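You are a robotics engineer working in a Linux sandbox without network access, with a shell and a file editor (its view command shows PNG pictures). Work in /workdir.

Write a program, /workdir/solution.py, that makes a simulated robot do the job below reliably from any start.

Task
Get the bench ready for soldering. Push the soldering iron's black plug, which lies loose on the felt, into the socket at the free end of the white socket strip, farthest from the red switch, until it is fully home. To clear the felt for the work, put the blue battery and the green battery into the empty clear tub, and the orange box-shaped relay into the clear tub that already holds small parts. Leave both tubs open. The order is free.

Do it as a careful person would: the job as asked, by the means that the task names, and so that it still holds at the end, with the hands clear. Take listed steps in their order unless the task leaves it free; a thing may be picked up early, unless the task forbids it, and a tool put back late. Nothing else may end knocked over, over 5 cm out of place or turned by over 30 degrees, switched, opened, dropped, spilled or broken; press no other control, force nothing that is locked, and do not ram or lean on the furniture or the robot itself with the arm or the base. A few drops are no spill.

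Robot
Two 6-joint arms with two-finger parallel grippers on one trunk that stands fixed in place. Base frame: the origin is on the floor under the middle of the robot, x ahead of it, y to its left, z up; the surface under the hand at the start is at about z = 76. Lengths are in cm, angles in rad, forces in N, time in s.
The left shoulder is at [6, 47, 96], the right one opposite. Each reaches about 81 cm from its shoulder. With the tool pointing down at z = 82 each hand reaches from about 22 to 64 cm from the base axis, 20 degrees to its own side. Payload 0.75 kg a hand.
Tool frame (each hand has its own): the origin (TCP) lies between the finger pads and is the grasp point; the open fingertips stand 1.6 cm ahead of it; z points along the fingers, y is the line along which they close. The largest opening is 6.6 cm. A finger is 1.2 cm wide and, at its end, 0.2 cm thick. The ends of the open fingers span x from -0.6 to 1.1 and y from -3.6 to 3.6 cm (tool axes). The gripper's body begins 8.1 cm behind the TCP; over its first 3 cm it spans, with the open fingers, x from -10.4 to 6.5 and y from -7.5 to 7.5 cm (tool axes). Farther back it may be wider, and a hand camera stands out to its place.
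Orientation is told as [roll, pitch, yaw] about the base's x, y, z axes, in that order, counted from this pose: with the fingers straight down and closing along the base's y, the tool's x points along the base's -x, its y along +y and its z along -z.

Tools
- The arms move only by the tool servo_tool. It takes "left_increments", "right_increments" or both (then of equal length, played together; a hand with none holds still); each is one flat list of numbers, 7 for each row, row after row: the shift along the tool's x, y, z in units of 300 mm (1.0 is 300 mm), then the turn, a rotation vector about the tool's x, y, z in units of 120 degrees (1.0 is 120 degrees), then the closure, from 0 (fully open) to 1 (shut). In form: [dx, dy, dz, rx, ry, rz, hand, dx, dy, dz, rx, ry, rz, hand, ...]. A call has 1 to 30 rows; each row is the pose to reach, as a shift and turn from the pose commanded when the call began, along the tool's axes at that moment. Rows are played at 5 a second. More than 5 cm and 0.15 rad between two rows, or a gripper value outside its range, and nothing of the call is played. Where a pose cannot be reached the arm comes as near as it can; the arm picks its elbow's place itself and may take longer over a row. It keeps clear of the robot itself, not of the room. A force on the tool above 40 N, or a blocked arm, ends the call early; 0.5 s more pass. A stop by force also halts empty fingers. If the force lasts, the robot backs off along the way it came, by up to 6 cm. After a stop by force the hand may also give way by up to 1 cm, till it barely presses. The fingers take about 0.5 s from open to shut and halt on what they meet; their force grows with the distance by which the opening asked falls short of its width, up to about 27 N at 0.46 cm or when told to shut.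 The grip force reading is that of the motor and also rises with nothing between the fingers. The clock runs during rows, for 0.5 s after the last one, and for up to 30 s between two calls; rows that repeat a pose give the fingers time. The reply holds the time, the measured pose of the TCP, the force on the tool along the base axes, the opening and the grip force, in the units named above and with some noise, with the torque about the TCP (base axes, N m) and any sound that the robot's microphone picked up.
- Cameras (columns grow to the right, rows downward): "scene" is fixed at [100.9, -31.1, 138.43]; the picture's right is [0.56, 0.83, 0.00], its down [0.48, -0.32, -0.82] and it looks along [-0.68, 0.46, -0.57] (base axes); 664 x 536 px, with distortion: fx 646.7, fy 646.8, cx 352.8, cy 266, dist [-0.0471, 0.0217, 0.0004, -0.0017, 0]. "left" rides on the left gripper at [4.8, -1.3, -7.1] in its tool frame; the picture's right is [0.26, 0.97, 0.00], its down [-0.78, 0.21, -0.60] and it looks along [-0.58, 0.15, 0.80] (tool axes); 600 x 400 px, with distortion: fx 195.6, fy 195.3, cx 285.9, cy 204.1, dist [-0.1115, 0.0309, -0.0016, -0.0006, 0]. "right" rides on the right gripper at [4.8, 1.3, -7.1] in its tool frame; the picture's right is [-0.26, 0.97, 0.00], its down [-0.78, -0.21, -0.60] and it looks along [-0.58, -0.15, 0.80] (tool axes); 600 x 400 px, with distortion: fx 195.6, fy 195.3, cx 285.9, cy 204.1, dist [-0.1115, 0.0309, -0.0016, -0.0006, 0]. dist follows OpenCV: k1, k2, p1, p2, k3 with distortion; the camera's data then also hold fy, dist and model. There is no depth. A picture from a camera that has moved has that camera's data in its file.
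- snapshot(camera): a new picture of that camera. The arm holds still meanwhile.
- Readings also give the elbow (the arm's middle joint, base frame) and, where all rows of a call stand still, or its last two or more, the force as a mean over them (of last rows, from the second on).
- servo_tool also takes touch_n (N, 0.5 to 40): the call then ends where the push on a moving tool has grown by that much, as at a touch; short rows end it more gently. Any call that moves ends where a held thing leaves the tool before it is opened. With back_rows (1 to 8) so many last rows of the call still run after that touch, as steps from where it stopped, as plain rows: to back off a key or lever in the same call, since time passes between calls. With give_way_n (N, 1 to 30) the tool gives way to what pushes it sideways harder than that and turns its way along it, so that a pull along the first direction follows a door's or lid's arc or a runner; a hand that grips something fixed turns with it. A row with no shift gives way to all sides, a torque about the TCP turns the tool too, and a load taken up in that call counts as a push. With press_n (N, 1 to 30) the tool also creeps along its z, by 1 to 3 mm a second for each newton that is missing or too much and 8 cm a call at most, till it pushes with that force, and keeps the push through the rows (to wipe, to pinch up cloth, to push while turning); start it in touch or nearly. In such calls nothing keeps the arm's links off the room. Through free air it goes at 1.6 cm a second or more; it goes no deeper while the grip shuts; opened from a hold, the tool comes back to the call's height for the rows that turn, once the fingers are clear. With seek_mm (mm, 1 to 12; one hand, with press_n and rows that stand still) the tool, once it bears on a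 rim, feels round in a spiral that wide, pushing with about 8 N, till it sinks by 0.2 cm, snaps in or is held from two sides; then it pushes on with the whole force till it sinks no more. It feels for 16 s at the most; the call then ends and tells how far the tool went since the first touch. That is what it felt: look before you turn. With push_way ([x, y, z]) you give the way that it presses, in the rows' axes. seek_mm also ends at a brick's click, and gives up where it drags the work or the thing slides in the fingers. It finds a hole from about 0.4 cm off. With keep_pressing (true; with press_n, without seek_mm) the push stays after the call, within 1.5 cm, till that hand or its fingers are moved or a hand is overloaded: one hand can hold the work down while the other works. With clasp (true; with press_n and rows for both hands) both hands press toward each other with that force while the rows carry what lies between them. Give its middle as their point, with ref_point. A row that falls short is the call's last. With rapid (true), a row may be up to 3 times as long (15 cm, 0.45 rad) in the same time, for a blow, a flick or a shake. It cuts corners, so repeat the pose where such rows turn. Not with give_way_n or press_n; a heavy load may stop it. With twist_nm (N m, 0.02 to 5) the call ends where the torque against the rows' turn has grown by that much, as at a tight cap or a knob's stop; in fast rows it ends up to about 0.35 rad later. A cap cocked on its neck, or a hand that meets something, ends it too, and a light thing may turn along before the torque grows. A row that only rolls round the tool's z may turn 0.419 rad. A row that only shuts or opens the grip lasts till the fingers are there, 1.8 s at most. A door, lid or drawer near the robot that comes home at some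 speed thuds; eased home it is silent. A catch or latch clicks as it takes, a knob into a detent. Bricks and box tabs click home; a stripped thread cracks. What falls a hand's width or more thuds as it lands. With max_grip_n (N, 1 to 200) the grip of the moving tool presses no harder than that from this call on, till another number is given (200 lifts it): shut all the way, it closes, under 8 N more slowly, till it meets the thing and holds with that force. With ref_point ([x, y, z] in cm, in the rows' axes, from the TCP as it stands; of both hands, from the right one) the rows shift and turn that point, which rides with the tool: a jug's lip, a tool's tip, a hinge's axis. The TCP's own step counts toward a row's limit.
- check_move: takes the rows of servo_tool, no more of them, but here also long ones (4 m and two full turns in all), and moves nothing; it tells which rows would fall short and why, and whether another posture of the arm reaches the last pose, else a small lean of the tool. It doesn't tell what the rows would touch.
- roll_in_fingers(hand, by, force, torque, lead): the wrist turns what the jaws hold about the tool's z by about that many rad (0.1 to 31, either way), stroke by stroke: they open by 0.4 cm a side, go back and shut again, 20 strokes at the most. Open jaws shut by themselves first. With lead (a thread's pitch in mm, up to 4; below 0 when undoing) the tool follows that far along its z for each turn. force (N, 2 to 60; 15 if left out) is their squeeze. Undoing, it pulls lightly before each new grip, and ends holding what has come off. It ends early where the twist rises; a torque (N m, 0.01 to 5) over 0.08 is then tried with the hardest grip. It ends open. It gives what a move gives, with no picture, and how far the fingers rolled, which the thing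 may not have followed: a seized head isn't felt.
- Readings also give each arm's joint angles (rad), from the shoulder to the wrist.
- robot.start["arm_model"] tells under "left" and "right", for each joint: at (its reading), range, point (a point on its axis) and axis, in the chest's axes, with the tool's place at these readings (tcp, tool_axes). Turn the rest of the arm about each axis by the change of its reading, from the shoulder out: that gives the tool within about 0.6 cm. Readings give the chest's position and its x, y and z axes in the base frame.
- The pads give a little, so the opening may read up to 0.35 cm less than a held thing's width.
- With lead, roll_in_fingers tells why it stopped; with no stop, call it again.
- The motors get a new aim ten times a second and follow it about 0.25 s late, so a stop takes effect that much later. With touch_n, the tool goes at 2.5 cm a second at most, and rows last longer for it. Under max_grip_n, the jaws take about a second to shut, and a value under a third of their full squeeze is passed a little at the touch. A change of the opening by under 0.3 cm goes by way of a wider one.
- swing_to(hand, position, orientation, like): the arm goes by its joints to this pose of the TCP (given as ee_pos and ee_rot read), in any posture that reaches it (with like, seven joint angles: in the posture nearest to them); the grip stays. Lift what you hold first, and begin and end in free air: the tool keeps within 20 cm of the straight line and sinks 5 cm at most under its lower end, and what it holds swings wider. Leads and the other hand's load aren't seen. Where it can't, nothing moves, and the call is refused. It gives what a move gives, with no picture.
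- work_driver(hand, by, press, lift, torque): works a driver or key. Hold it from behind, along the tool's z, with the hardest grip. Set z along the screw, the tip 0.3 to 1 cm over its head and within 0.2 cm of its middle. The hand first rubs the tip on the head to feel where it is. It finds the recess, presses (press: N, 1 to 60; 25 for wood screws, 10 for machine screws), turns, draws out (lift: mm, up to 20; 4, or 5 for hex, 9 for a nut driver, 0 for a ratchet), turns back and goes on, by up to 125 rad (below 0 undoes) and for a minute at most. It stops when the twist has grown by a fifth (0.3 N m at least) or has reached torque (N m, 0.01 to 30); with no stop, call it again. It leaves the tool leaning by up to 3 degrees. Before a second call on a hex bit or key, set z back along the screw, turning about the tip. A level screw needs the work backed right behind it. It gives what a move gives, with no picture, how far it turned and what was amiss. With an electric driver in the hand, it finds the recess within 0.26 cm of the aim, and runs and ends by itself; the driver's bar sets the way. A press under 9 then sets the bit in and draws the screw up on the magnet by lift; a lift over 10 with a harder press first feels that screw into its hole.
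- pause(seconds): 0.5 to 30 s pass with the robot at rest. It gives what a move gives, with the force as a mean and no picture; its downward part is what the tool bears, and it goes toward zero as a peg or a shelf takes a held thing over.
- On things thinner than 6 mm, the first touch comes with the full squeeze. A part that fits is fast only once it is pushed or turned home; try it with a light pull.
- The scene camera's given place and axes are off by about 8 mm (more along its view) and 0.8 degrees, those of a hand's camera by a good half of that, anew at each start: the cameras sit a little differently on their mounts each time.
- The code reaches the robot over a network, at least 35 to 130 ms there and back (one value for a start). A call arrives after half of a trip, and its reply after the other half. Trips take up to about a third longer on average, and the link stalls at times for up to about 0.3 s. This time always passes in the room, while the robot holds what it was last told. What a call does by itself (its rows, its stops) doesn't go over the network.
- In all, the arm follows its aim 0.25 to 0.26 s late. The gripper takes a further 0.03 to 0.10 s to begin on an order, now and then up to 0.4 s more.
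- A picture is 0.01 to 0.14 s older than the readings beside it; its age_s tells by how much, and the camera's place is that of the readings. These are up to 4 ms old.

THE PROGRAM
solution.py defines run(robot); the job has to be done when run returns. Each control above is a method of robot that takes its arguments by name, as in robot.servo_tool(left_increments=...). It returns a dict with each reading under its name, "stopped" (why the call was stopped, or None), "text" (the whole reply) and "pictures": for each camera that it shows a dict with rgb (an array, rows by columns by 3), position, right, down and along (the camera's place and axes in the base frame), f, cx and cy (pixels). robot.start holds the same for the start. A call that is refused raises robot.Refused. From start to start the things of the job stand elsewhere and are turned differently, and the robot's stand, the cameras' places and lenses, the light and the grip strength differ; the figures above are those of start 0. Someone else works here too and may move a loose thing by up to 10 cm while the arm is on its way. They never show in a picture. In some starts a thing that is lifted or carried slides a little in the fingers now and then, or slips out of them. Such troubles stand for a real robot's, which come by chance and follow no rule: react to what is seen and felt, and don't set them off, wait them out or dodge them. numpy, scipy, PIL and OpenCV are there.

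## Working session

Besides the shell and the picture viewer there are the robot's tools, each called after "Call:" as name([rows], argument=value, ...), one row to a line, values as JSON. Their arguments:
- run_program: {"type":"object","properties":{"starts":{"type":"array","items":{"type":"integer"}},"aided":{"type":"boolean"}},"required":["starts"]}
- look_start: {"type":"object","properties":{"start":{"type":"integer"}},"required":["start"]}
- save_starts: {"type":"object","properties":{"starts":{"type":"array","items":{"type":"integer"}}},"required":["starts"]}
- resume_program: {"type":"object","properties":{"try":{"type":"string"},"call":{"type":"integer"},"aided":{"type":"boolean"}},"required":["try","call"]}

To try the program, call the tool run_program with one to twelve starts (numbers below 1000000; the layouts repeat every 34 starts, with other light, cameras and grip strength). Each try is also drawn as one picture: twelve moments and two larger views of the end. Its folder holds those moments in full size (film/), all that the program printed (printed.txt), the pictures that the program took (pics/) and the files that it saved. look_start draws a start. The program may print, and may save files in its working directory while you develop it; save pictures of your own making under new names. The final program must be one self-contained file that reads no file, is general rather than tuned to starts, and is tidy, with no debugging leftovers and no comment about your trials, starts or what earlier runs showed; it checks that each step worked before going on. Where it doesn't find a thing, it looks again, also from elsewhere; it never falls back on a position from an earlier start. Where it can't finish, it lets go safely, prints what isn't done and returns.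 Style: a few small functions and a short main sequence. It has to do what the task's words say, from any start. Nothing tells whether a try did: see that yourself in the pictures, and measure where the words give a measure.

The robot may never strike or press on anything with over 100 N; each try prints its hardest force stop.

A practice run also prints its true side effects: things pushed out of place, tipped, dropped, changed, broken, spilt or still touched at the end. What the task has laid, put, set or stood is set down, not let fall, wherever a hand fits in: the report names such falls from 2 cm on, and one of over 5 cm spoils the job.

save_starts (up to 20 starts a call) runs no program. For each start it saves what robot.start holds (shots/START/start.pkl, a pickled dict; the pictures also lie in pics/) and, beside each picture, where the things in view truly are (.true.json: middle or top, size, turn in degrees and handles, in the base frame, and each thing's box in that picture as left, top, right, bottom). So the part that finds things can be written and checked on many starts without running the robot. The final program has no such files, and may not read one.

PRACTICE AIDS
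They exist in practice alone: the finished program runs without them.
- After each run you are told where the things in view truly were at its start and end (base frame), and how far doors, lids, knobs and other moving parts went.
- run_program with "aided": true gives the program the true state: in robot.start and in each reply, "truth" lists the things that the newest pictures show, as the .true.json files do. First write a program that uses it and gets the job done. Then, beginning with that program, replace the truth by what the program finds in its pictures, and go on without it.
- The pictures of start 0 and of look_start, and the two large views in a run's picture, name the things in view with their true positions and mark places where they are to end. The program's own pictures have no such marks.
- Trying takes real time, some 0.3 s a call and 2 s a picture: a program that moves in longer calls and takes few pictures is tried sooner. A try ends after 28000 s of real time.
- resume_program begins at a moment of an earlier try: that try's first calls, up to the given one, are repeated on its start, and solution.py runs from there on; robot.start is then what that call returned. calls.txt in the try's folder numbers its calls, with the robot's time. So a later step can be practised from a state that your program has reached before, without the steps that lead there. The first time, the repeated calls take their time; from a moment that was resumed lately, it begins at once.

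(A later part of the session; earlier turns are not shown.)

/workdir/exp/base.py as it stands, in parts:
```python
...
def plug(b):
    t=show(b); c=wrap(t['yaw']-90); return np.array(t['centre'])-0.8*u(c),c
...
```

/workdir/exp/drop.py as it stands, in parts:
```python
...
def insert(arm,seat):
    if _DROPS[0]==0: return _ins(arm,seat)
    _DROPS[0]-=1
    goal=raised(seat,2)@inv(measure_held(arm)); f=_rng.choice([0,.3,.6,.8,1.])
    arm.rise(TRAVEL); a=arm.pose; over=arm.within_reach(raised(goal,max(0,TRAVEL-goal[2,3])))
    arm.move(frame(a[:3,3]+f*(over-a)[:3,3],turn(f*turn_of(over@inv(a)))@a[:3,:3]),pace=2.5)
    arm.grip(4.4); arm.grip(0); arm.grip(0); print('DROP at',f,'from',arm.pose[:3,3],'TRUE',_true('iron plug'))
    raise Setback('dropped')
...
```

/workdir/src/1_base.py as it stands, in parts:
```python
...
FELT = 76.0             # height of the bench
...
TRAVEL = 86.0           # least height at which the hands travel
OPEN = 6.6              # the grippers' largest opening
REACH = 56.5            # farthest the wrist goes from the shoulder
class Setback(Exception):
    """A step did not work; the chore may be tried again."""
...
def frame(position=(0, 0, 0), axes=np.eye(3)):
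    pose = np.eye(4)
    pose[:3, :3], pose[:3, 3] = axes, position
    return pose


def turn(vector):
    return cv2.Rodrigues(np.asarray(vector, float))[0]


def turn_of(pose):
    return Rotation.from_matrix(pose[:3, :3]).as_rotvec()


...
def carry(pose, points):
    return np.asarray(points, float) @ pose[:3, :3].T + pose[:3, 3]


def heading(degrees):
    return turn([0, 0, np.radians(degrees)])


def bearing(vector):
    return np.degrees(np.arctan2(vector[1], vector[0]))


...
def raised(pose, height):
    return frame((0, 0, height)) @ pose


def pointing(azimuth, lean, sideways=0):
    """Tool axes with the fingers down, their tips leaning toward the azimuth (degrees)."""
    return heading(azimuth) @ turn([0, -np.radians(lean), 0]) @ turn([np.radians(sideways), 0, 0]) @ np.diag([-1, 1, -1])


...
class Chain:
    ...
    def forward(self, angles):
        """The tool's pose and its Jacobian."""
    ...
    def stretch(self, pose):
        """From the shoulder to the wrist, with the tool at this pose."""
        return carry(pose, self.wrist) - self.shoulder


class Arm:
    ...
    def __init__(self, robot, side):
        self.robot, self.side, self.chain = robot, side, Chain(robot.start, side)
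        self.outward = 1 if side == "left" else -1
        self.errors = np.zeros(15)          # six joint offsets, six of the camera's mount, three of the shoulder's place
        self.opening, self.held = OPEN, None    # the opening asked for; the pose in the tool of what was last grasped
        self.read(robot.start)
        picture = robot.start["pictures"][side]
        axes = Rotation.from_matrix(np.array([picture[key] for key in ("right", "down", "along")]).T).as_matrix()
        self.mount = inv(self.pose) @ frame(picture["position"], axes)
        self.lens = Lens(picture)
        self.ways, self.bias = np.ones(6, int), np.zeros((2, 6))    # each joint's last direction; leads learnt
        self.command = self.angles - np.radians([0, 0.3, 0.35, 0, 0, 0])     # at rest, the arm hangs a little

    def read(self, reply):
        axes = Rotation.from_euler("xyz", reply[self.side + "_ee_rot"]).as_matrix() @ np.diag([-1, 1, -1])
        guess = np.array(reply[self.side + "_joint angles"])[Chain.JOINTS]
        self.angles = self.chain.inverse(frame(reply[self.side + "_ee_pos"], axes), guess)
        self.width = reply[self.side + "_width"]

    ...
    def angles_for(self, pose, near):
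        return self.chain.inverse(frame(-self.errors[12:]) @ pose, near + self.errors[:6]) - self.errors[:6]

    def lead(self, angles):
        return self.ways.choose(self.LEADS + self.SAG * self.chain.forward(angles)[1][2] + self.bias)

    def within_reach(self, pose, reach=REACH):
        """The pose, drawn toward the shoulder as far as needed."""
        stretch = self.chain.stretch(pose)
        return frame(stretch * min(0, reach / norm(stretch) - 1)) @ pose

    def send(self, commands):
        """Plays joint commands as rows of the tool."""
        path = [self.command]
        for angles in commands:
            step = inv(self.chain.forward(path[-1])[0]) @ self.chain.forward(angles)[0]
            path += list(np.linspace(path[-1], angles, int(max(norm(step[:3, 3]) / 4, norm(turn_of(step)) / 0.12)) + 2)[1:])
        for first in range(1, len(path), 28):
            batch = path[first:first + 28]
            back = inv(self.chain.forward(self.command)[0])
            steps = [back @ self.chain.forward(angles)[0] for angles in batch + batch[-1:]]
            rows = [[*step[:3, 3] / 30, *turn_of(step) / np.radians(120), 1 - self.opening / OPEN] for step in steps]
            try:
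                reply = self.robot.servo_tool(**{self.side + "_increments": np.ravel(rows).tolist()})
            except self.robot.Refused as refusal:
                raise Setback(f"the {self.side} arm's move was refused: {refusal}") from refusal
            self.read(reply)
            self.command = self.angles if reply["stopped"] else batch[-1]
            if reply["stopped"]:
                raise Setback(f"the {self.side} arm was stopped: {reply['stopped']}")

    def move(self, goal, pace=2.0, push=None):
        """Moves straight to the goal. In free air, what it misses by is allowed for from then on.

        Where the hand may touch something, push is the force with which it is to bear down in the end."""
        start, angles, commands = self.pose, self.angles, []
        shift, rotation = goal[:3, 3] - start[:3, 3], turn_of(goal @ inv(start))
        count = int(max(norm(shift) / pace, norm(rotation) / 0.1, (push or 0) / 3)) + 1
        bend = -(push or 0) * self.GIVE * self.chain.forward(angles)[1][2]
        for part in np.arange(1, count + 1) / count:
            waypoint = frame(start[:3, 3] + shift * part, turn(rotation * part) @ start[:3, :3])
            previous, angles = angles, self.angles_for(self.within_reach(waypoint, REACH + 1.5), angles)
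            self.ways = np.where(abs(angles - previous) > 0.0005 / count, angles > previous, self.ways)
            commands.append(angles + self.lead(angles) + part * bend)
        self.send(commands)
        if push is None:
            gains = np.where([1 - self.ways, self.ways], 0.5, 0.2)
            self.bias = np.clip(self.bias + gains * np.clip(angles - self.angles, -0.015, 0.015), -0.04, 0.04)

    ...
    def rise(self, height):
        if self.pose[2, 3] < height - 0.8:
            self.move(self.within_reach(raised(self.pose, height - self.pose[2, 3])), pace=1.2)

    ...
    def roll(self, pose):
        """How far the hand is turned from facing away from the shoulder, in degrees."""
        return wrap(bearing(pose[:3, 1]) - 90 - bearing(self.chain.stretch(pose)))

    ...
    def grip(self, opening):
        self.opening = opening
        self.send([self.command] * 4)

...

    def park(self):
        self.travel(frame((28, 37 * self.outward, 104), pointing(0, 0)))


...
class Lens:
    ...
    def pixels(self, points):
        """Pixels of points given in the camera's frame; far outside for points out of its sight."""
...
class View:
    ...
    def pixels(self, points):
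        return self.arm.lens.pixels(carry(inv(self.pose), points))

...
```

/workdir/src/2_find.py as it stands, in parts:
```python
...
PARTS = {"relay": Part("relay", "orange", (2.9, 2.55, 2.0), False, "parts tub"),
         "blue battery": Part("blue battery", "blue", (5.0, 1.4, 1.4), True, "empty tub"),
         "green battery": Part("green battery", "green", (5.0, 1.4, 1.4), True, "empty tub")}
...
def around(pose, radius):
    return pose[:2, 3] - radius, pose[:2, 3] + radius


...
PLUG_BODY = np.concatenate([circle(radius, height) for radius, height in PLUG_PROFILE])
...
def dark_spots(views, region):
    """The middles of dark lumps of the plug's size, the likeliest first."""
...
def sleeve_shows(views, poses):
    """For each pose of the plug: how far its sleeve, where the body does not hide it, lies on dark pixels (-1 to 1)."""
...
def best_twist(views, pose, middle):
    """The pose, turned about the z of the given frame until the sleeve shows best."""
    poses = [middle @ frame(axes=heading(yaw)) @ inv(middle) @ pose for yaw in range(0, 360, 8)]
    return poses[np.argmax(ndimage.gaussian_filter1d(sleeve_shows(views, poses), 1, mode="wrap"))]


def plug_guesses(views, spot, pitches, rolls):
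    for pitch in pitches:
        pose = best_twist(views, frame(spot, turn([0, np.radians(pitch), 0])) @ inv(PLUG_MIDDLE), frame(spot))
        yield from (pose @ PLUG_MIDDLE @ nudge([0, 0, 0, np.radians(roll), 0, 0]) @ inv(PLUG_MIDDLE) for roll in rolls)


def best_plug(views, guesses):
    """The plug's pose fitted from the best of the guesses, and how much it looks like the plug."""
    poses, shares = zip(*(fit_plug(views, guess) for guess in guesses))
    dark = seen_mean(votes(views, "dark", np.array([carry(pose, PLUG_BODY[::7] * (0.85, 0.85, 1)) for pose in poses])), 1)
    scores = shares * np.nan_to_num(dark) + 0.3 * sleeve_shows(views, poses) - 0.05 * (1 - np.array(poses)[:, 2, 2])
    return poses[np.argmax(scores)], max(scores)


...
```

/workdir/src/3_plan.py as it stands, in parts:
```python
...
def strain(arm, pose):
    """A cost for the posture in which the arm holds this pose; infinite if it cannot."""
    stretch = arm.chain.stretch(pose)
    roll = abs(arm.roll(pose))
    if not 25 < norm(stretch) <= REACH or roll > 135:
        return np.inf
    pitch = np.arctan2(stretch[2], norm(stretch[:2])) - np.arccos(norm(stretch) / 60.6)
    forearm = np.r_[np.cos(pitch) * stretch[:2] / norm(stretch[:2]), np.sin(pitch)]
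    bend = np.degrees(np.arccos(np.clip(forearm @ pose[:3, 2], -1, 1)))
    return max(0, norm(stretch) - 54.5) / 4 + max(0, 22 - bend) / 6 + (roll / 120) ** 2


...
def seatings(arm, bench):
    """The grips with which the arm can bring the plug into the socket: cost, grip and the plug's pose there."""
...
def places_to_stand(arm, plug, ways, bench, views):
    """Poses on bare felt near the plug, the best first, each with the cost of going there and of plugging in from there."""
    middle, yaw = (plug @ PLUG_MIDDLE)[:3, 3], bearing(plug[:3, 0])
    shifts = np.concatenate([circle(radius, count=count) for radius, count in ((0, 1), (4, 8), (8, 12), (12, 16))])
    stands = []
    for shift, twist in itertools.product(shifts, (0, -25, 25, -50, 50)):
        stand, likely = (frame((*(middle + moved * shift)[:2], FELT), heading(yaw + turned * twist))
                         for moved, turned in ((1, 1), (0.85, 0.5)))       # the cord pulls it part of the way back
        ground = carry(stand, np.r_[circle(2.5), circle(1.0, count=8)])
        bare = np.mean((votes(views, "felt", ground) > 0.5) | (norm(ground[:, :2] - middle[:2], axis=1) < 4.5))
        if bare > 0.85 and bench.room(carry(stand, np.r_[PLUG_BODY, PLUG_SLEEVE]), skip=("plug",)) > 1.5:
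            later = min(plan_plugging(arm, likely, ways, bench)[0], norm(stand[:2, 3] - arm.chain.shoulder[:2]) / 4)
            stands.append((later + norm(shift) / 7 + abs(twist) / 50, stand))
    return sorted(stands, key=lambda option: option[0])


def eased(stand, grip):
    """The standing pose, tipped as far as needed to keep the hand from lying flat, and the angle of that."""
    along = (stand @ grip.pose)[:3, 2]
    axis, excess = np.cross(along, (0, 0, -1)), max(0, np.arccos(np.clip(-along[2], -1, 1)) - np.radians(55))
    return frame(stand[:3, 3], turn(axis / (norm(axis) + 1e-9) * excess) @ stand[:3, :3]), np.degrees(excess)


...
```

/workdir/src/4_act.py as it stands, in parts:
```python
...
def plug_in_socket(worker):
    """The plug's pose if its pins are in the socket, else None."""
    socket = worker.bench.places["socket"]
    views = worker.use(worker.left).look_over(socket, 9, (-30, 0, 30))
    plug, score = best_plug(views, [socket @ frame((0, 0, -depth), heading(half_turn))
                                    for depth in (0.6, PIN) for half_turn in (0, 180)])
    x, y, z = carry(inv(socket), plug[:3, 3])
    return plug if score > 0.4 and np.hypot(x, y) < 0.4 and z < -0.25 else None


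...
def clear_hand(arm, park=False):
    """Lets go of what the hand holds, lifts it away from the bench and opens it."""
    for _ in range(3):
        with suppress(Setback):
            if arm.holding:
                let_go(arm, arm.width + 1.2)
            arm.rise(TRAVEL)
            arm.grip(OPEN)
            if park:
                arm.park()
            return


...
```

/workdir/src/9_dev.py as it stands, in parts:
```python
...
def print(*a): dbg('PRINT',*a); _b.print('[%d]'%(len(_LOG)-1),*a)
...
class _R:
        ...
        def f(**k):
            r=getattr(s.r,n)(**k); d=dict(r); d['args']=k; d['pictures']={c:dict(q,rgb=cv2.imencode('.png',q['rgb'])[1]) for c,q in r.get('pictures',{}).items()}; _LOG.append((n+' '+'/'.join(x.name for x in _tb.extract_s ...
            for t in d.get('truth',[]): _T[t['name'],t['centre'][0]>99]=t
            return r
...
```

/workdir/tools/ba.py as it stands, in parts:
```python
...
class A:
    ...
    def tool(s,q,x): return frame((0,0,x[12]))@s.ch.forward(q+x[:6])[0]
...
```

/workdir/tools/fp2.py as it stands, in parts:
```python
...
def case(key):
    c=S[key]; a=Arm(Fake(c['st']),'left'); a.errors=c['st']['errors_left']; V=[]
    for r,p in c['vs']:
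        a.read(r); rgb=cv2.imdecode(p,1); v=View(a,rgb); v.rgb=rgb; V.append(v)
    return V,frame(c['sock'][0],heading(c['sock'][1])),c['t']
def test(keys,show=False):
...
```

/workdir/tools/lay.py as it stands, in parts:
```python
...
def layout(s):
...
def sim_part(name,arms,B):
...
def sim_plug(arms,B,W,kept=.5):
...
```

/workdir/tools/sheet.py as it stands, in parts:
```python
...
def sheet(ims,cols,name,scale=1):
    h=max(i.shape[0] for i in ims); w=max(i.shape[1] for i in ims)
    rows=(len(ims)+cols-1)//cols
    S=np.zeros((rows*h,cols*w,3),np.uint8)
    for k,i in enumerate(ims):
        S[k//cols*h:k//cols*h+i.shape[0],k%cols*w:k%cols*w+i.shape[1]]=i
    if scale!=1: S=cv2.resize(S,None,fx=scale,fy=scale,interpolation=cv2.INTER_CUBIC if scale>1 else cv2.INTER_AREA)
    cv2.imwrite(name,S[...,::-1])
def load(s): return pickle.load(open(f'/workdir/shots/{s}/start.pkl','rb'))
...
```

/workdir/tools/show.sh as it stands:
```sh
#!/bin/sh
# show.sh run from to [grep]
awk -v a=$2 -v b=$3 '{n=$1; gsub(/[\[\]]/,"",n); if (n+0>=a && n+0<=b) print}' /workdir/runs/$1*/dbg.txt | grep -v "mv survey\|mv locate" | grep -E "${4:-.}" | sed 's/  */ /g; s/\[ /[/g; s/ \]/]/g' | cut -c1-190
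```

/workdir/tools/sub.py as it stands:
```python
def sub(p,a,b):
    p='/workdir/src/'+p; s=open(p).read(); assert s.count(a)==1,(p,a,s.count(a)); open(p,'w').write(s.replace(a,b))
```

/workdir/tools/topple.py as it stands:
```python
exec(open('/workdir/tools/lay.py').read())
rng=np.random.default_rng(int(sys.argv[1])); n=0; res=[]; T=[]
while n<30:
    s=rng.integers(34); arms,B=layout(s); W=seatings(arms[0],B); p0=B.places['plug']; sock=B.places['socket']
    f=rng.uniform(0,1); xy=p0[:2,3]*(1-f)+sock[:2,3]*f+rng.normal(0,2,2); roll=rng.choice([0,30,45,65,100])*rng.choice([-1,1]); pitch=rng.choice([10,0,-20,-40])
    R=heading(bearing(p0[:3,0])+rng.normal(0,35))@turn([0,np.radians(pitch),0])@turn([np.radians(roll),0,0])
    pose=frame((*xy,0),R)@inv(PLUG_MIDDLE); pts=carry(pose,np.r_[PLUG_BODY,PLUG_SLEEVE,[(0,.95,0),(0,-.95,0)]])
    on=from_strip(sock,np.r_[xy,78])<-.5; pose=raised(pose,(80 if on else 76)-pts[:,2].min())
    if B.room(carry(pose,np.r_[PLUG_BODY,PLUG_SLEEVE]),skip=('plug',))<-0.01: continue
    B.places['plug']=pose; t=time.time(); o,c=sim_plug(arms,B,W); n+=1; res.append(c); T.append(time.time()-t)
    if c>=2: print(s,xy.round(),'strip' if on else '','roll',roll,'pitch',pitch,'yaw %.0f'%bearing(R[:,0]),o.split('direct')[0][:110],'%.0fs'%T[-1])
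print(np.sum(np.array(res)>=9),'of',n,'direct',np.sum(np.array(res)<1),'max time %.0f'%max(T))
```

```bash
cd /workdir; tools/show.sh 021_start121 183 238 "find_plug|plan_|PRINT|mv" | cut -c1-150 | tail -24; echo;  tools/show.sh 021_start118 130 541 "find_plug|plan_|PRINT" | cut -c1-120
```

```text
[210] find_plug [64.17 17.25 80.11] y-13.8 t26.1 TRUE [([65.8, 16.6, 81.6], 77.0, 25)]
[210] plan_plugging inf None None
[210] plan_shifting 7.95 left grip w3.4 az0 lean63 [54.29 21.61 76.] y-13.8 t8.0 
[212] mv pick_plug [61.46 18.05 88.53] err [-0.18 -0.01 -0.15] [0.3 0.2 -0.3] F [7.3, -5.6, 4.1] w 5.35
[213] mv pick_plug [61.46 18.05 88.53] err [-0.17 -0.02 -0.17] [-0. 0.2 0.1] F [-5.6, 2.9, 2.9] w 5.35
[215] mv pick_plug [63.5 17.53 85.78] err [-0.14 0.07 0.13] [-0.2 -0. -0.1] F [-21.0, 10.9, 1.1] w 5.35
[218] mv pick_plug [64.14 17.42 84.95] err [0.02 -0.13 0.02] [-0.2 -0.4 0.1] F [-21.2, 11.3, 1.2] w 5.35
[219] mv pick_plug [64.97 17.17 83.73] err [0.06 -0.02 0.02] [0.1 0.1 0.1] F [-22.4, 12.4, 2.4] w 5.35
[220] mv pick_plug [65.53 17. 82.92] err [0.08 0.01 0.01] [0. 0. 0.1] F [-23.4, 11.7, 3.2] w 5.35
[222] mv shift [65.74 16.99 84.21] err [0.03 0.08 0.04] [0.1 -0.1 0.1] F [1.6, -0.6, -8.8] w 3.25
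[223] mv shift [54.91 21.46 84.26] err [0.3 -0.14 0.46] [-0.3 -0.8 0.2] F [13.8, -8.9, -8.6] w 3.25
[224] mv shift [54.91 21.46 80.2] err [0.09 0.01 0.32] [-0.4 -0.4 -0.1] F [-9.7, 7.4, 8.7] w 3.25
[225] mv shift/lower [54.91 21.46 80.17] err [0.12 0.05 0.27] [0. -0.3 0.] F [-10.9, 7.3, 6.7] w 3.25
[226] mv shift/lower [54.91 21.46 79.82] err [0.21 -0.05 0.36] [0. -0.3 0.] F [-5.9, 4.2, 7.6] w 3.25
[227] mv shift/lower [54.91 21.46 79.47] err [0.13 -0. 0.28] [0.1 -0.3 0.] F [-2.5, 3.0, 7.6] w 3.25
[228] mv shift/lower [54.91 21.46 79.12] err [0.05 0.04 0.17] [0.2 -0.1 -0.] F [-5.0, 3.4, 9.5] w 3.25
[229] mv shift/lower [54.91 21.46 79.] err [0.25 -0.04 0.3] [0.1 -0.4 0.1] F [-11.1, 8.1, 8.6] w 3.25
[230] mv draw_back/let_go [55.15 21.42 79.3] err [0.09 -0.04 0.07] [-0.1 -0.1 0.] F [-11.2, 8.0, 7.3] w 3.25
[232] mv draw_back [50.84 22.43 82.5] err [0.1 -0.04 0.22] [-0.2 -0.4 0.2] F [12.5, -6.7, -11.0] w 5.25
[233] mv clear_hand [50.94 22.39 86.] err [0.05 0.01 -0.01] [0.3 0. 0.2] F [-1.2, 1.8, -10.1] w 5.25
[235] mv plug_in_socket [61.6 20.92 88.8] err [-7.76 0.99 -1.99] [-14.5 -22.3 28.7] F [-10.9, 4.3, 6.0] w 6.55
[236] PRINT plug: the left arm's move was refused: row 1 steps farther than a row can; nothing moved
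[237] PRINT plug: the left arm's move was refused: row 1 steps farther than a row can; nothing moved
[238] PRINT plug: the left arm's move was refused: row 1 steps farther than a row can; nothing moved

[130] PRINT DROP at 0.8 from [63.04 15.16 86.03] TRUE [([60.6, 9.0, 78.5], -117.0, 34)]
[130] PRINT plug: dropped
[143] find_plug None TRUE [([60.6, 9.0, 78.5], -117.0, 34)]
[149] find_plug [61.82 10.4 76.29] y166.2 t30.3 TRUE [([60.6, 9.0, 78.5], -117.0, 34)]
[155] find_plug [61.58 10.51 76.47] y164.9 t33.2 TRUE [([60.6, 9.0, 78.5], -117.0, 34)]
[155] plan_plugging inf None None
[155] plan_shifting 5.79 left grip w0.9 az160 lean52 [58.07 9.05 76.] y139.9 t0.0 
[192] find_plug [59.09 10.72 76.71] y141.2 t47.4 TRUE [([56.6, 9.7, 77.9], -115.0, 47)]
[192] plan_plugging inf None None
[192] plan_shifting 3.58 left grip w0.9 az106 lean49 [57.46 9.46 76.] y166.2 t0.0 
[230] find_plug [57.63 9.44 76.63] y148.5 t41.3 TRUE [([55.3, 8.4, 78.0], -110.0, 41)]
[230] plan_plugging inf None None
[230] plan_shifting 3.86 left grip w0.9 az90 lean48 [56.24 8.23 76.] y173.5 t0.0 
[265] find_plug [56.43 7.92 76.48] y159.4 t31.4 TRUE [([54.3, 6.9, 78.1], -103.0, 31)]
[265] plan_plugging inf None None
[265] plan_shifting 3.51 left grip w0.9 az106 lean49 [55.39 6.9 76.] y159.4 t0.0 
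[300] find_plug [55.66 6.77 76.32] y155.6 t20.8 TRUE [([53.8, 6.0, 78.2], -113.0, 21)]
[300] plan_plugging 3.78 grip w3.4 az162 lean30 [65.59 19.7 79.97] y-179.4 t0.0
[318] PRINT DROP at 0.6 from [61.68 14.14 85.85] TRUE [([58.3, 7.7, 78.5], -115.0, 33)]
[318] PRINT plug: dropped
[331] find_plug [59.51 9.19 76.44] y165.4 t32.2 TRUE [([58.3, 7.7, 78.5], -115.0, 33)]
[337] find_plug [59.5 9.15 76.49] y164.5 t31.9 TRUE [([58.3, 7.7, 78.5], -115.0, 33)]
[343] find_plug [59.45 9.22 76.52] y162.5 t32.6 TRUE [([58.3, 7.7, 78.5], -115.0, 33)]
[343] plan_plugging inf None None
[343] plan_shifting 4.61 left grip w0.9 az134 lean57 [59.72 7.74 76.] y162.6 t2.2 
[377] find_plug [60.04 8.77 76.77] y151.9 t50.8 TRUE [([57.5, 7.4, 77.7], -96.0, 50)]
[377] plan_plugging inf None None
[377] plan_shifting 4.86 left grip w0.9 az90 lean48 [58.38 7.38 76.] y176.9 t0.0 
[414] find_plug [58.36 7.22 76.5] y161.9 t38.2 TRUE [([56.0, 6.1, 77.8], -95.0, 38)]
[414] plan_plugging inf None None
[414] plan_shifting 4.53 left grip w0.9 az90 lean36 [54.17 8.98 76.] y161.9 t0.0 
[451] find_plug [54.53 8.53 76.4] y147.8 t23.8 TRUE [([52.7, 7.7, 78.3], -122.0, 24)]
[451] plan_plugging inf None None
[451] plan_shifting 3.97 left grip w0.9 az110 lean38 [53.83 7.64 76.] y172.8 t0.0 
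[487] find_plug [54.01 7.14 76.19] y157.7 t13.2 TRUE [([52.6, 6.4, 78.3], -114.0, 13)]
[487] plan_plugging 1.13 grip w3.4 az168 lean33 [65.59 19.7 79.97] y-179.4 t0.0
[541] PRINT The bench is ready.
```

```bash
cd /workdir && python - <<'E'
import pickle,numpy as np
np.set_printoptions(precision=2,suppress=True,linewidth=200)
L=pickle.load(open('/workdir/runs/021_start121/log.pkl','rb'))
for i in range(220,240):
    t,r=L[i]
    if 'left_joint angles' in r: print(i,t[11:30],np.degrees(r['left_joint angles'])[[0,1,3,4,5,6]].round(),r['left_ee_pos'],len(r['args'].get('left_increments',[]))//7)
print(L[235][1]['text'][:500])
print(np.reshape(L[235][1]['args']['left_increments'],(-1,7))*[30,30,30,120,120,120,1])
E
```

```text
220 pick_plug [ 29.  52.  58. -12.  35.  23.] [65.6, 16.78, 82.88] 2
221 pick_plug/grip [ 29.  52.  58. -11.  35.  23.] [65.73, 16.76, 82.88] 5
222 shift [ 29.  51.  58. -11.  36.  23.] [65.76, 16.84, 84.21] 4
223 shift [  33.   31.  109. -131.   21.  146.] [55.27, 21.22, 84.64] 18
224 shift [  33.   37.  109. -141.   25.  156.] [55.07, 21.38, 80.43] 8
225 shift/lower [  33.   37.  109. -140.   25.  156.] [55.1, 21.42, 80.35] 2
226 shift/lower [  33.   37.  109. -140.   25.  156.] [55.19, 21.32, 80.09] 2
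227 shift/lower [  33.   38.  109. -141.   26.  156.] [55.11, 21.37, 79.66] 2
228 shift/lower [  33.   38.  109. -141.   26.  157.] [55.03, 21.42, 79.2] 2
229 shift/lower [  33.   39.  108. -141.   26.  157.] [55.23, 21.34, 79.21] 2
230 draw_back/let_go [  33.   39.  108. -141.   26.  157.] [55.32, 21.3, 79.28] 2
231 draw_back/let_go/gr [  33.   39.  108. -141.   26.  157.] [55.33, 21.27, 79.31] 5
232 draw_back [  36.   29.  119. -139.   29.  157.] [51.02, 22.31, 82.63] 9
233 clear_hand [  36.   24.  119. -131.   25.  147.] [51.06, 22.31, 85.91] 4
234 clear_hand/grip [  36.   24.  119. -131.   25.  148.] [51.1, 22.15, 86.1] 5
235 plug_in_socket [ 30.  24. 109. -94.   6.  97.] [53.91, 21.76, 86.77] 12
237 clear_hand/grip [ 30.  24. 109. -94.   6.  96.] [53.97, 21.72, 86.81] 5
238 clear_hand/grip [ 30.  24. 109. -93.   6.  96.] [54.01, 21.7, 86.83] 5
239 clear_hand/grip [ 30.  24. 109. -93.   5.  96.] [54.04, 21.69, 86.85] 5
time_s: 352.7
left_ee_pos: [53.91, 21.76, 86.77]
left_ee_rot: [0.053, -0.826, -0.46]
left_ft_force: [-10.9, 4.3, 6.0]
left_torque: [0.22, -0.16, 0.19]
left_width: 6.55
left_grip_force: 0.1
left_joint angles: [0.52, 0.424, 0.0, 1.904, -1.649, 0.096, 1.689]
left_elbow: [21.38, 38.2, 120.92]
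left hand out of reach, approached as far as the arm can: row 4 (row 4: the arm can't take that pose from this posture; short by 0.4 cm and 0.035 rad)
right_ee_pos: [27.59, -37.25, 104.23]
right_ee_rot: [0.003,
[[-1.12  0.18  0.73  2.55  3.16  3.48  0.  ]
 [-0.44  0.41  1.56  3.32  6.23  5.45  0.  ]
 [ 0.1   0.45  2.34  4.82  8.81  7.27  0.  ]
 [-0.78  0.45  3.1   7.7  11.97 10.43  0.  ]
 [-1.72  0.63  3.9  10.04 14.95 13.64  0.  ]
 [-2.5   0.76  4.67 12.56 18.38 16.87  0.  ]
 [-3.27  0.86  5.43 15.17 21.82 20.1   0.  ]
 [-4.03  0.95  6.18 17.82 25.26 23.33  0.  ]
 [-4.78  1.03  6.92 20.48 28.68 26.56  0.  ]
 [-5.53  1.08  7.65 23.23 32.09 29.67  0.  ]
 [-6.27  1.16  8.37 25.92 35.5  32.93  0.  ]
 [-6.27  1.16  8.37 25.92 35.5  32.93  0.  ]]
```

```bash
cd /workdir; python - <<'E'
import pickle,numpy as np,glob,collections
for d in sorted(glob.glob('/workdir/runs/01[79]*')+glob.glob('/workdir/runs/02*')):
    try: L=pickle.load(open(d+'/log.pkl','rb'))
    except Exception: continue
    m=(999,); M=0; M6=0; far=[]
    for i,(t,r) in enumerate(L):
        if 'out of reach' in r.get('text',''): far.append((i,t[11:]))
        for h in('left','right'):
            if h+'_joint angles' in r:
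                q=np.degrees(r[h+'_joint angles']); m=min(m,(round(q[5]),i,t[11:30])); M=max(M,abs(q[4])); M6=max(M6,abs(q[6]))
    print(d[-12:],'min j5',m,'max j4 %.0f j6 %.0f'%(M,M6),far[:3])
E
```

```text
/017_start69 min j5 (21, 229, 'draw_back') max j4 36 j6 111 []
/017_start72 min j5 (29, 44, 'locate/survey') max j4 32 j6 111 []
/017_start75 min j5 (21, 132, 'put_in_tub/set_down') max j4 34 j6 111 []
/017_start76 min j5 (25, 351, 'push_home') max j4 39 j6 111 []
019_start102 min j5 (29, 22, 'locate/survey') max j4 32 j6 111 []
019_start109 min j5 (29, 22, 'locate/survey') max j4 34 j6 125 []
019_start110 min j5 (24, 313, 'push_home') max j4 37 j6 111 []
019_start122 min j5 (23, 270, 'shift') max j4 46 j6 155 []
019_start123 min j5 (24, 239, 'pick_plug') max j4 46 j6 111 []
019_start124 min j5 (29, 22, 'locate/survey') max j4 32 j6 111 []
020_start111 min j5 (23, 69, 'pick_plug') max j4 113 j6 148 []
020_start114 min j5 (16, 157, 'insert') max j4 126 j6 154 []
020_start116 min j5 (26, 405, 'shift/lower') max j4 101 j6 141 []
020_start117 min j5 (25, 122, 'draw_back') max j4 34 j6 111 []
020_start119 min j5 (28, 22, 'measure_socket/surv') max j4 32 j6 111 []
020_start125 min j5 (29, 22, 'measure_socket/surv') max j4 40 j6 111 []
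021_start115 min j5 (29, 22, 'measure_socket/surv') max j4 42 j6 111 []
021_start118 min j5 (26, 170, 'shift') max j4 99 j6 111 []
021_start121 min j5 (5, 239, 'clear_hand/grip') max j4 141 j6 157 [(235, 'plug_in_socket')]
021_start127 min j5 (29, 22, 'measure_socket/surv') max j4 60 j6 111 []
021_start128 min j5 (29, 22, 'measure_socket/surv') max j4 49 j6 111 []
021_start135 min j5 (25, 170, 'shift') max j4 102 j6 122 []
```

```bash
cd /workdir && python - <<'E'
exec(open('/workdir/tools/sub.py').read())
sub('1_base.py','''def pointing(azimuth''','''def between(start, end, moved, turned=None):
    """The pose these shares of the way and of the turn from one pose to another."""
    rotation = turn_of(end @ inv(start)) * (moved if turned is None else turned)
    return frame(start[:3, 3] + moved * (end - start)[:3, 3], turn(rotation) @ start[:3, :3])


def way(start, end, pace, angle, least=1):
    """Evenly spaced poses up to the end, no farther apart than the pace and the angle."""
    count = int(max(norm((end - start)[:3, 3]) / pace, norm(turn_of(end @ inv(start))) / angle, least - 1)) + 1
    return [between(start, end, step / count) for step in range(1, count + 1)]


def pointing(azimuth''')
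s=open('/workdir/src/1_base.py').read()
old=s[s.index('    def send(self, commands):'):s.index('        if push is None:\n')]
sub('1_base.py',old,'''    def order(self, tool, **arguments):
        try:
            reply = getattr(self.robot, tool)(**arguments)
        except self.robot.Refused as refusal:
            raise Setback(f"the {self.side} arm's move was refused: {refusal}") from refusal
        self.read(reply)
        if reply["stopped"] or "out of reach" in reply["text"]:
            self.command = self.chain.forward(self.angles)[0]
            raise Setback(f"the {self.side} arm stopped short: {reply['stopped'] or 'out of reach'}")

    def send(self, commands):
        """Plays commanded poses as rows of the tool."""
        path = [self.command]
        for pose in commands:
            path += way(path[-1], pose, 4, 0.12)
        for first in range(1, len(path), 28):
            batch = path[first:first + 28]
            steps = [inv(self.command) @ pose for pose in batch + batch[-1:]]
            rows = [[*step[:3, 3] / 30, *turn_of(step) / np.radians(120), 1 - self.opening / OPEN] for step in steps]
            self.order("servo_tool", **{self.side + "_increments": np.ravel(rows).tolist()})
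            self.command = batch[-1]

    def move(self, goal, pace=2.0, push=None):
        """Moves straight to the goal. In free air, what it misses by is allowed for from then on.

        Where the hand may touch something, push is the force with which it is to bear down in the end."""
        waypoints, angles, commands = way(self.pose, goal, pace, 0.1, 1 + (push or 0) / 3), self.angles, []
        bend = -(push or 0) * self.GIVE * self.chain.forward(angles)[1][2] / len(waypoints)
        for number, waypoint in enumerate(waypoints, 1):
            previous, angles = angles, self.angles_for(self.within_reach(waypoint, REACH + 1.5), angles)
            self.ways = np.where(abs(angles - previous) > 0.0005 / len(waypoints), angles > previous, self.ways)
            commands.append(self.chain.forward(angles + self.lead(angles) + number * bend)[0])
        self.send(commands)
''')
sub('1_base.py','''        self.command = self.angles - np.radians([0, 0.3, 0.35, 0, 0, 0])     # at rest, the arm hangs a little
''','''        self.command = self.chain.forward(self.angles - np.radians([0, 0.3, 0.35, 0, 0, 0]))[0]     # at rest it hangs a little
''')
sub('1_base.py','''    def park(self):
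''','''    def unwind(self):
        """Brings a wrist that has straightened or flipped over back into its usual posture."""
        if abs(self.angles[3]) > 1.4 or self.angles[4] < 0.2:
            self.rise(TRAVEL + 10)
            place = [35, 22 * self.outward, 105]
            self.order("swing_to", hand=self.side, position=place, orientation=[0, 0, 0],
                       like=self.robot.start[self.side + "_joint angles"])
            self.command = frame(place, pointing(0, 0))

    def park(self):
''')
sub('4_act.py','''            arm.grip(OPEN)
            if park:''','''            arm.grip(OPEN)
            arm.unwind()
            if park:''')
s=open('/workdir/src/3_plan.py').read()
old=s[s.index('    stretch = arm.chain.stretch(pose)\n    roll'):s.index('    return max(0, norm(stretch) - 54.5)')]
sub('3_plan.py',old,'''    stretch, roll = arm.chain.stretch(pose), abs(arm.roll(pose))
    if not 25 < norm(stretch) <= REACH or roll > 135:
        return np.inf
    pitch = np.arctan2(stretch[2], norm(stretch[:2])) - np.arccos(norm(stretch) / 60.6)     # of the forearm
    bend = np.degrees(np.arcsin(pose[:3, 2] @ np.r_[np.sin(pitch) * stretch[:2] / norm(stretch[:2]), -np.cos(pitch)]))
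    if bend < 7:        # the wrist would flip over on its way there
        return np.inf
''')
sub('3_plan.py','''        stand, likely = (frame((*(middle + moved * shift)[:2], FELT), heading(yaw + turned * twist))
                         for moved, turned in ((1, 1), (0.85, 0.5)))       # the cord pulls it part of the way back
''','''        stand = frame((*(middle + shift)[:2], FELT), heading(yaw + twist))
        likely = between(raised(plug, FELT - plug[2, 3]), stand, 0.85, 0.5)     # the cord pulls it part of the way back
''')
sub('3_plan.py','np.radians(55))','np.radians(48))')
E
cat > /tmp/a.py <<'E'
exec(open('/workdir/tools/lay.py').read())
for s in range(int(sys.argv[1]),34,2):
    arms,B=layout(s); t=time.time(); o,c=sim_plug(arms,B,seatings(arms[0],B))
    if c>0.3: print(s,o[:130])
    for n in PARTS:
        o,c=sim_part(n,arms,B)
        if c>0.3: print(s,n,o)
E
(OMP_NUM_THREADS=1 python /tmp/a.py 0 > /tmp/o0 & OMP_NUM_THREADS=1 python /tmp/a.py 1 > /tmp/o1; wait); cat /tmp/o0 /tmp/o1;  (OMP_NUM_THREADS=1 python tools/topple.py 0 > /tmp/o0 & OMP_NUM_THREADS=1 python tools/topple.py 1 > /tmp/o1; wait); cat /tmp/o0 /tmp/o1
```

```text
4  direct c5.0 body az  12 lean 39 seat   0 twist  72 room0.1 wrist 51.5 55.9
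8  (inf) shift r c4.2 body az   6 lean 27 by [-11.   5.] tw-50 ex0 roll16; direct c1.0 body az -24 lean 36 seat   0 twist  25 room2.
8 green battery  [l c5.8 w1.4 o3.0 lean-10 side-20] drop lean-10 side  0
10  (inf) shift r c3.4 body az-168 lean 27 by [-4.  0.] tw-50 ex0 roll2; direct c1.6 body az 162 lean 36 seat 180 twist  12 room1.4 w
18  (inf) shift l c6.6 SLEEVE-1 az  70 lean 38 by [-8.  0.] tw50 ex0 roll-74; direct c2.2 body az  -6 lean 36 seat   0 twist  88 room
20  (inf) shift l c4.5 SLEEVE+1 az  90 lean 36 by [-3.  3.] tw-25 ex0 roll63; direct c1.1 body az 162 lean 36 seat 180 twist  16 room
22 green battery  [l c4.6 w1.4 o3.0 lean 10 side-20] drop lean -0 side  0
30  direct c4.3 body az-180 lean 33 seat 180 twist  90 room0.8 wrist 55.3 55.8
32  (inf) shift l c6.2 SLEEVE-1 az  70 lean 38 by [-8.  0.] tw50 ex0 roll-76; direct c2.0 body az  -6 lean 36 seat   0 twist  86 room
1  direct c3.2 body az -36 lean 36 seat   0 twist  35 room0.6 wrist 56.3 53.9
7 green battery  [l c1.8 w5.0 o6.6 lean 30 side  0] ->[33.  4.] [l c0.0 w1.4 o3.0 lean -0 side  0] drop lean -0 side  0
11  (inf) shift r c5.3 body az -24 lean 27 by [-7.  4.] tw25 ex0 roll8; direct c3.4 body az 168 lean 39 seat 180 twist  92 room1.6 wr
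21  (inf) shift l c4.7 SLEEVE-1 az -90 lean 36 by [-3.  3.] tw-50 ex0 roll97; direct c0.8 body az -24 lean 36 seat   0 twist  36 room
27  direct c4.5 body az  12 lean 39 seat   0 twist 118 room2.7 wrist 55.7 55.9
29  direct c3.0 body az  -6 lean 42 seat   0 twist  74 room1.2 wrist 53.1 55.6
31  direct c3.9 body az   0 lean 33 seat   0 twist  84 room0.6 wrist 52.1 55.8
8 [57.  1.]  roll -65 pitch -20 yaw 58  (inf) shift l c15.2 SLEEVE-1 az 155 lean 27 by [-13.   6.] tw25 ex0 roll71; (5.1) shift r c3.6 body az -18 le 7s
13 [68. 16.] strip roll 45 pitch -40 yaw -64  NONE 2s
28 [55.  6.]  roll -65 pitch 0 yaw 174  (inf) shift l c21.7 SLEEVE+1 az 134 lean 57 by [-5.  9.] tw-50 ex9 roll47; (inf) shift l c3.5 body az-168 lea 6s
1 [60.  8.]  roll -100 pitch 0 yaw 53  NONE 4s
19 [62. 16.] strip roll 45 pitch -20 yaw -75  (inf) shift l c8.4 SLEEVE-1 az 136 lean 17 by [-9.  4.] tw-25 ex0 roll-4; (5.4) shift l c4.2 SLEEVE-1 az  90  8s
30 [48.  2.]  roll 100 pitch 10 yaw 73  NONE 2s
3 of 30 direct 2 max time 8
15 [62. 14.] strip roll 100 pitch 10 yaw -11  NONE 3s
12 [51.  9.]  roll -65 pitch 0 yaw 14  (inf) shift l c15.7 SLEEVE-1 az  90 lean 24 by [-9. 11.] tw0 ex0 roll43; (inf) shift l c1.9 body az   0 lean  10s
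15 [56. 16.]  roll 100 pitch 0 yaw -4  NONE 3s
29 [63. 11.] strip roll -65 pitch -40 yaw -107  (inf) shift l c31.9 SLEEVE-1 az 102 lean 96 by [-4. -4.] tw4 ex48 roll-57; (inf) shift l c6.7 body az  36 lea 5s
15 [50.  8.]  roll -100 pitch -40 yaw -9  (inf) shift l c26.0 SLEEVE-1 az 103 lean 72 by [-11.   3.] tw-49 ex24 roll8; (inf) shift l c4.0 SLEEVE-1 az   8s
12 [44.  3.]  roll -100 pitch 10 yaw -55  NONE 5s
3 of 30 direct 3 max time 10
```

```bash
cd /workdir && python tools/plugset.py 021; cat > /tmp/f.py <<'E'
exec(open('/workdir/tools/fp2.py').read())
test([k for k in S if k[0]>='021'][int(sys.argv[1])::2])
E
(OMP_NUM_THREADS=1 python /tmp/f.py 0 > /tmp/o0 & OMP_NUM_THREADS=1 python /tmp/f.py 1 > /tmp/o1; wait); cat /tmp/o0 /tmp/o1; tools/show.sh 021_start121 171 197 "find_plug|plan_|PRINT|fit_plug" | cut -c1-170
```

```text
158
('021_start121', 104) [-0.68 -0.26  0.96] tilt 14 +85 yaw -4 [56.6, 17.4, 78.2] z106
('021_start128', 103) [ 0.25 -1.04  0.93] tilt 19 +138 yaw -6 [64.8, 17.7, 81.7] z105
bad 2 of 27 median [0.54 0.72] p90 [0.92 2.56]
bad 0 of 25 median [0.57 0.45] p90 [0.88 1.49]
[183] find_plug [64.23 17.17 80.06] y155.9 t25.1 TRUE [([65.8, 16.6, 81.6], 77.0, 25)]
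[183] plan_plugging inf None None
[183] plan_shifting 5.86 left grip w0.9 az160 lean52 [53.41 16.99 76.] y155.9 t0.0 
[187] fit_plug 4 [64.24 17.18 80.03] y156.0 t25.1 0.75 zaxis [24.03 -3.82] c [64.46 17.34 82.27] TRUE [([65.8, 16.6, 81.6], 77.0, 25)]
[189] fit_plug 5 [64.17 17.23 80.05] y173.6 t26.6 0.73 zaxis [25.19 -4.63] c [64.38 17.14 82.29] TRUE [([65.8, 16.6, 81.6], 77.0, 25)]
[196] PRINT plug: the fingers shut to 0.0 cm, not to 0.9
```

```bash
cd /workdir && cat > /tmp/g.py <<'E'
exec(open('/workdir/tools/fp2.py').read())
ims=[]
for key in [('021_start121',183),('021_start121',104),('021_start128',103)]:
    V,sock,t=case(key)
    for v in V:
        x,y=v.pixels(np.array([t['centre']]))[0].astype(int); ims.append(cv2.resize(gam(v.rgb,1.6)[max(y-40,0):max(y-40,0)+80,x-45:x+45],None,fx=2.2,fy=2.2,interpolation=cv2.INTER_CUBIC))
    c=frame(t['centre']); sp=dark_spots(V,around(c,9)); print(key,t['centre'],sp[:2])
    for pit,rol in (((0,),(0,)),((-70,-35,0,35),range(-135,181,45))):
        pose,score=best_plug(V,plug_guesses(V,sp[0],pit,rol)); p2,s2=best_plug(V,[pose,best_twist(V,pose,pose)])
        print('  ',carry(p2,(.8,0,2.1)),'y%.0f t%.0f'%(bearing(p2[:3,0])+90,np.degrees(np.arccos(p2[2,2]))),'%.2f %.2f'%(score,s2),'sleeve',sleeve_shows(V,[p2]),'low %.1f'%(carry(p2,np.r_[PLUG_BODY,[(0,.95,0),(0,-.95,0)]])[:,2].min()))
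sheet(ims,6,'/workdir/view/a.png',1)
E
python /tmp/g.py
```

```text
('021_start121', 183) [65.8, 16.6, 81.6] [[64.8 17.4 82.6]]
   [65.79 16.88 81.58] y76 t27 0.45 0.71 sleeve [0.14] low 80.0
   [65.79 16.88 81.58] y76 t27 0.63 0.71 sleeve [0.14] low 80.0
('021_start121', 104) [56.6, 17.4, 78.2] [[56.2 18.2 77.8]]
   [56.67 17.63 78.23] y54 t16 0.69 0.69 sleeve [1.] low 76.0
   [55.92 17.14 79.16] y49 t99 0.80 0.81 sleeve [1.] low 77.2
('021_start128', 103) [64.8, 17.7, 81.7] [[64.6 17.3 82.6]]
   [63.9  17.8  82.19] y238 t18 0.65 0.70 sleeve [0.02] low 79.9
   [65.05 16.66 82.63] y40 t157 0.77 0.77 sleeve [0.6] low 80.2
```

View /workdir/view/a.png

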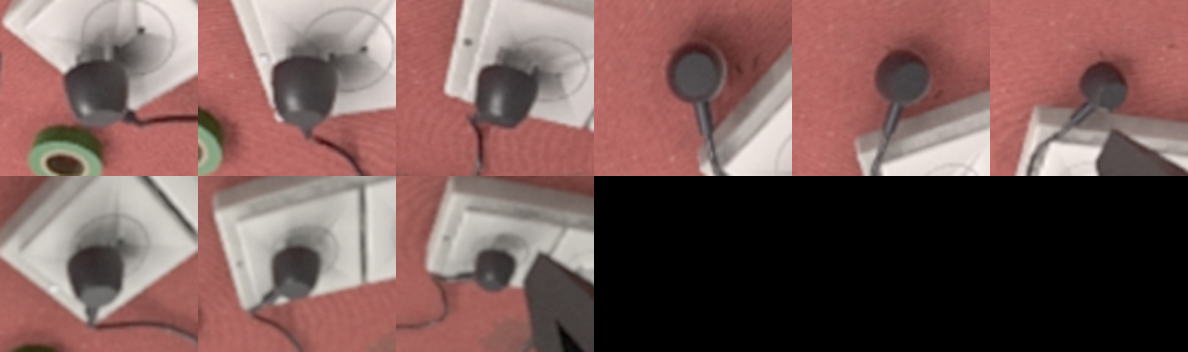

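```bash
cd /workdir && python - <<'E'
exec(open('/workdir/tools/sub.py').read())
sub('2_find.py','- 0.05 * (1 - np.array(poses)[:, 2, 2])','- 0.15 * (1 - np.array(poses)[:, 2, 2])')
E
cat > /tmp/f.py <<'E'
exec(open('/workdir/tools/fp2.py').read())
test(list(S)[int(sys.argv[1])::2])
E
(OMP_NUM_THREADS=1 python /tmp/f.py 0 > /tmp/o0 & OMP_NUM_THREADS=1 python /tmp/f.py 1 > /tmp/o1; wait); cat /tmp/o0 /tmp/o1; grep -h "best_plug" runs/019*/dbg.txt runs/021*/dbg.txt | grep -E "\[6[45]\.[0-9 ]+ +1[3-9]\.[0-9]+ +7[89]" | sed 's/  */ /g' | awk '{for(i=1;i<=NF;i++) if($i=="zaxis") printf "%s ", $(i-1)}'
```

```text
('018_start89', 170) NONE [65.8, 18.7, 81.4] 33 z108
('018_start89', 292) [-1.42 -0.94  0.42] tilt 33 +67 yaw -146 [65.8, 18.7, 81.4] z109
('020_start114', 97) [-1.05  0.07  0.74] tilt 18 +80 yaw -4 [56.7, 15.0, 78.3] z97
('020_start116', 244) NONE [60.8, 20.1, 81.4] 25 z107
('020_start116', 284) [ 0.6  -0.6   0.13] tilt 45 -18 yaw +10 [55.5, 17.5, 78.1] z97
('020_start125', 184) [ 1.42  0.79 -1.08] tilt 32 -9 yaw +166 [57.9, 20.5, 78.4] z97
bad 6 of 73 median [0.58 0.7 ] p90 [1.   4.69]
('018_start89', 164) [-1.93 -0.85  1.38] tilt 33 +16 yaw +154 [65.8, 18.7, 81.4] z97
('018_start89', 315) [-0.35 -0.14  1.18] tilt 33 +118 yaw +18 [65.8, 18.7, 81.4] z109
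('020_start114', 103) [-0.76  0.44  0.74] tilt 18 +113 yaw -6 [56.7, 15.0, 78.3] z108
('020_start114', 180) [-1.68  1.32  0.51] tilt 32 -0 yaw +170 [61.3, 15.6, 81.2] z110
('020_start116', 238) NONE [60.8, 20.1, 81.4] 25 z97
('020_start119', 106) [-0.15  0.23  0.76] tilt 17 +94 yaw +31 [66.5, 5.8, 78.1] z106
('020_start125', 103) [ 0.58 -0.27 -0.13] tilt 31 -13 yaw +14 [57.2, 17.4, 78.3] z106
('020_start125', 190) [ 1.23  0.75 -0.96] tilt 32 -12 yaw +175 [57.9, 20.5, 78.4] z108
('021_start128', 103) [-0.87  0.13  0.5 ] tilt 19 -1 yaw -170 [64.8, 17.7, 81.7] z105
bad 9 of 78 median [0.57 0.83] p90 [1.02 7.14]
0.87 0.8 0.92 0.84 0.91 -0.24 0.83 0.85 -0.27 0.84 0.86 -0.23 0.84 0.9 0.92 0.9 0.92 0.95 -0.27 -0.27 0.88 0.95 0.37 0.38 0.1 0.29 0.85 0.93 0.23 0.68 0.7 0.95 0.95 0.88 0.92 -0.25 0.13 -0.25 -0.25 0.93 0.99 
```

```bash
cd /workdir && python - <<'E'
exec(open('/workdir/tools/sub.py').read())
sub('4_act.py','score > 0.4 and','score > 0.5 and')
import pickle,numpy as np,glob
for d in sorted(glob.glob('/workdir/runs/019*')+glob.glob('/workdir/runs/02*')):
    L=pickle.load(open(d+'/log.pkl','rb')); out=''
    for i,(t,r) in enumerate(L):
        if t=='servo_tool push_home' and L[i-1][0].endswith('hover'):
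            for j in range(i-1,i+4):
                if 'push_home' not in L[j][0]: break
                q=L[j][1]; z=[x['centre'][2] for x in q.get('truth',[]) if 'iron plug' in x['name']]; f=q['left_ft_force']
                out+=' %s(%.0f,%.0f)%s'%(z[0] if z else '?',np.hypot(f[0],f[1])*np.sign(f[0]),f[2],'STOP' if q['stopped'] else '')
            out+=' |'
    print(d[-3:],out)
E
```

```text
102  81.0(26,-4) 81.1(-8,11) 80.8(-3,-1)STOP | 80.8(26,-5) 80.9(2,10) 80.4(-2,34) 80.4(3,33) 80.4(12,-5) |
109  80.9(6,-8) 80.9(6,8) 80.4(-6,32) 80.4(-22,30) 80.4(-1,-8) |
110  80.9(-8,4) 80.9(5,8) 80.4(-16,29) 80.4(6,32) 80.4(-2,-9) |
122  81.0(15,6) 81.0(-22,7) 80.4(-20,31) 80.4(-11,32) 80.4(-1,-8) |
123  80.9(-16,3) 80.9(4,9) 80.4(-5,33) 80.4(-11,32) 80.4(-2,-9) |
124  81.0(-22,0) 81.0(-3,8) 80.5(-14,32) 80.4(8,19) 80.4(-2,-8) |
111 
114  81.0(22,-5) 81.0(5,11) 80.4(-11,28) 80.4(-10,31) 80.4(-5,-10) |
116  81.6(-23,-0) 81.4(10,11) 80.4(-14,-3)STOP |
117  80.9(-2,-8) 80.9(3,11) 80.4(-6,34) 80.4(-4,-1)STOP |
119 
125  81.0(-22,4) 81.0(-18,7) 80.4(-10,-0)STOP |
115  81.1(-21,3) 81.0(6,10) 80.4(-9,-0)STOP |
118  81.0(-4,4) 81.0(-1,9) 80.4(7,36) 80.4(-17,30) 80.4(1,-9) |
121 
127  81.0(2,6) 80.9(-1,8) 80.4(6,0)STOP |
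128  81.4(-5,4) 81.3(1,11) 80.4(12,0)STOP |
135  80.9(-15,3) 80.9(2,9) 80.4(-18,29) 80.4(-18,29) 80.4(-2,-8) |
```

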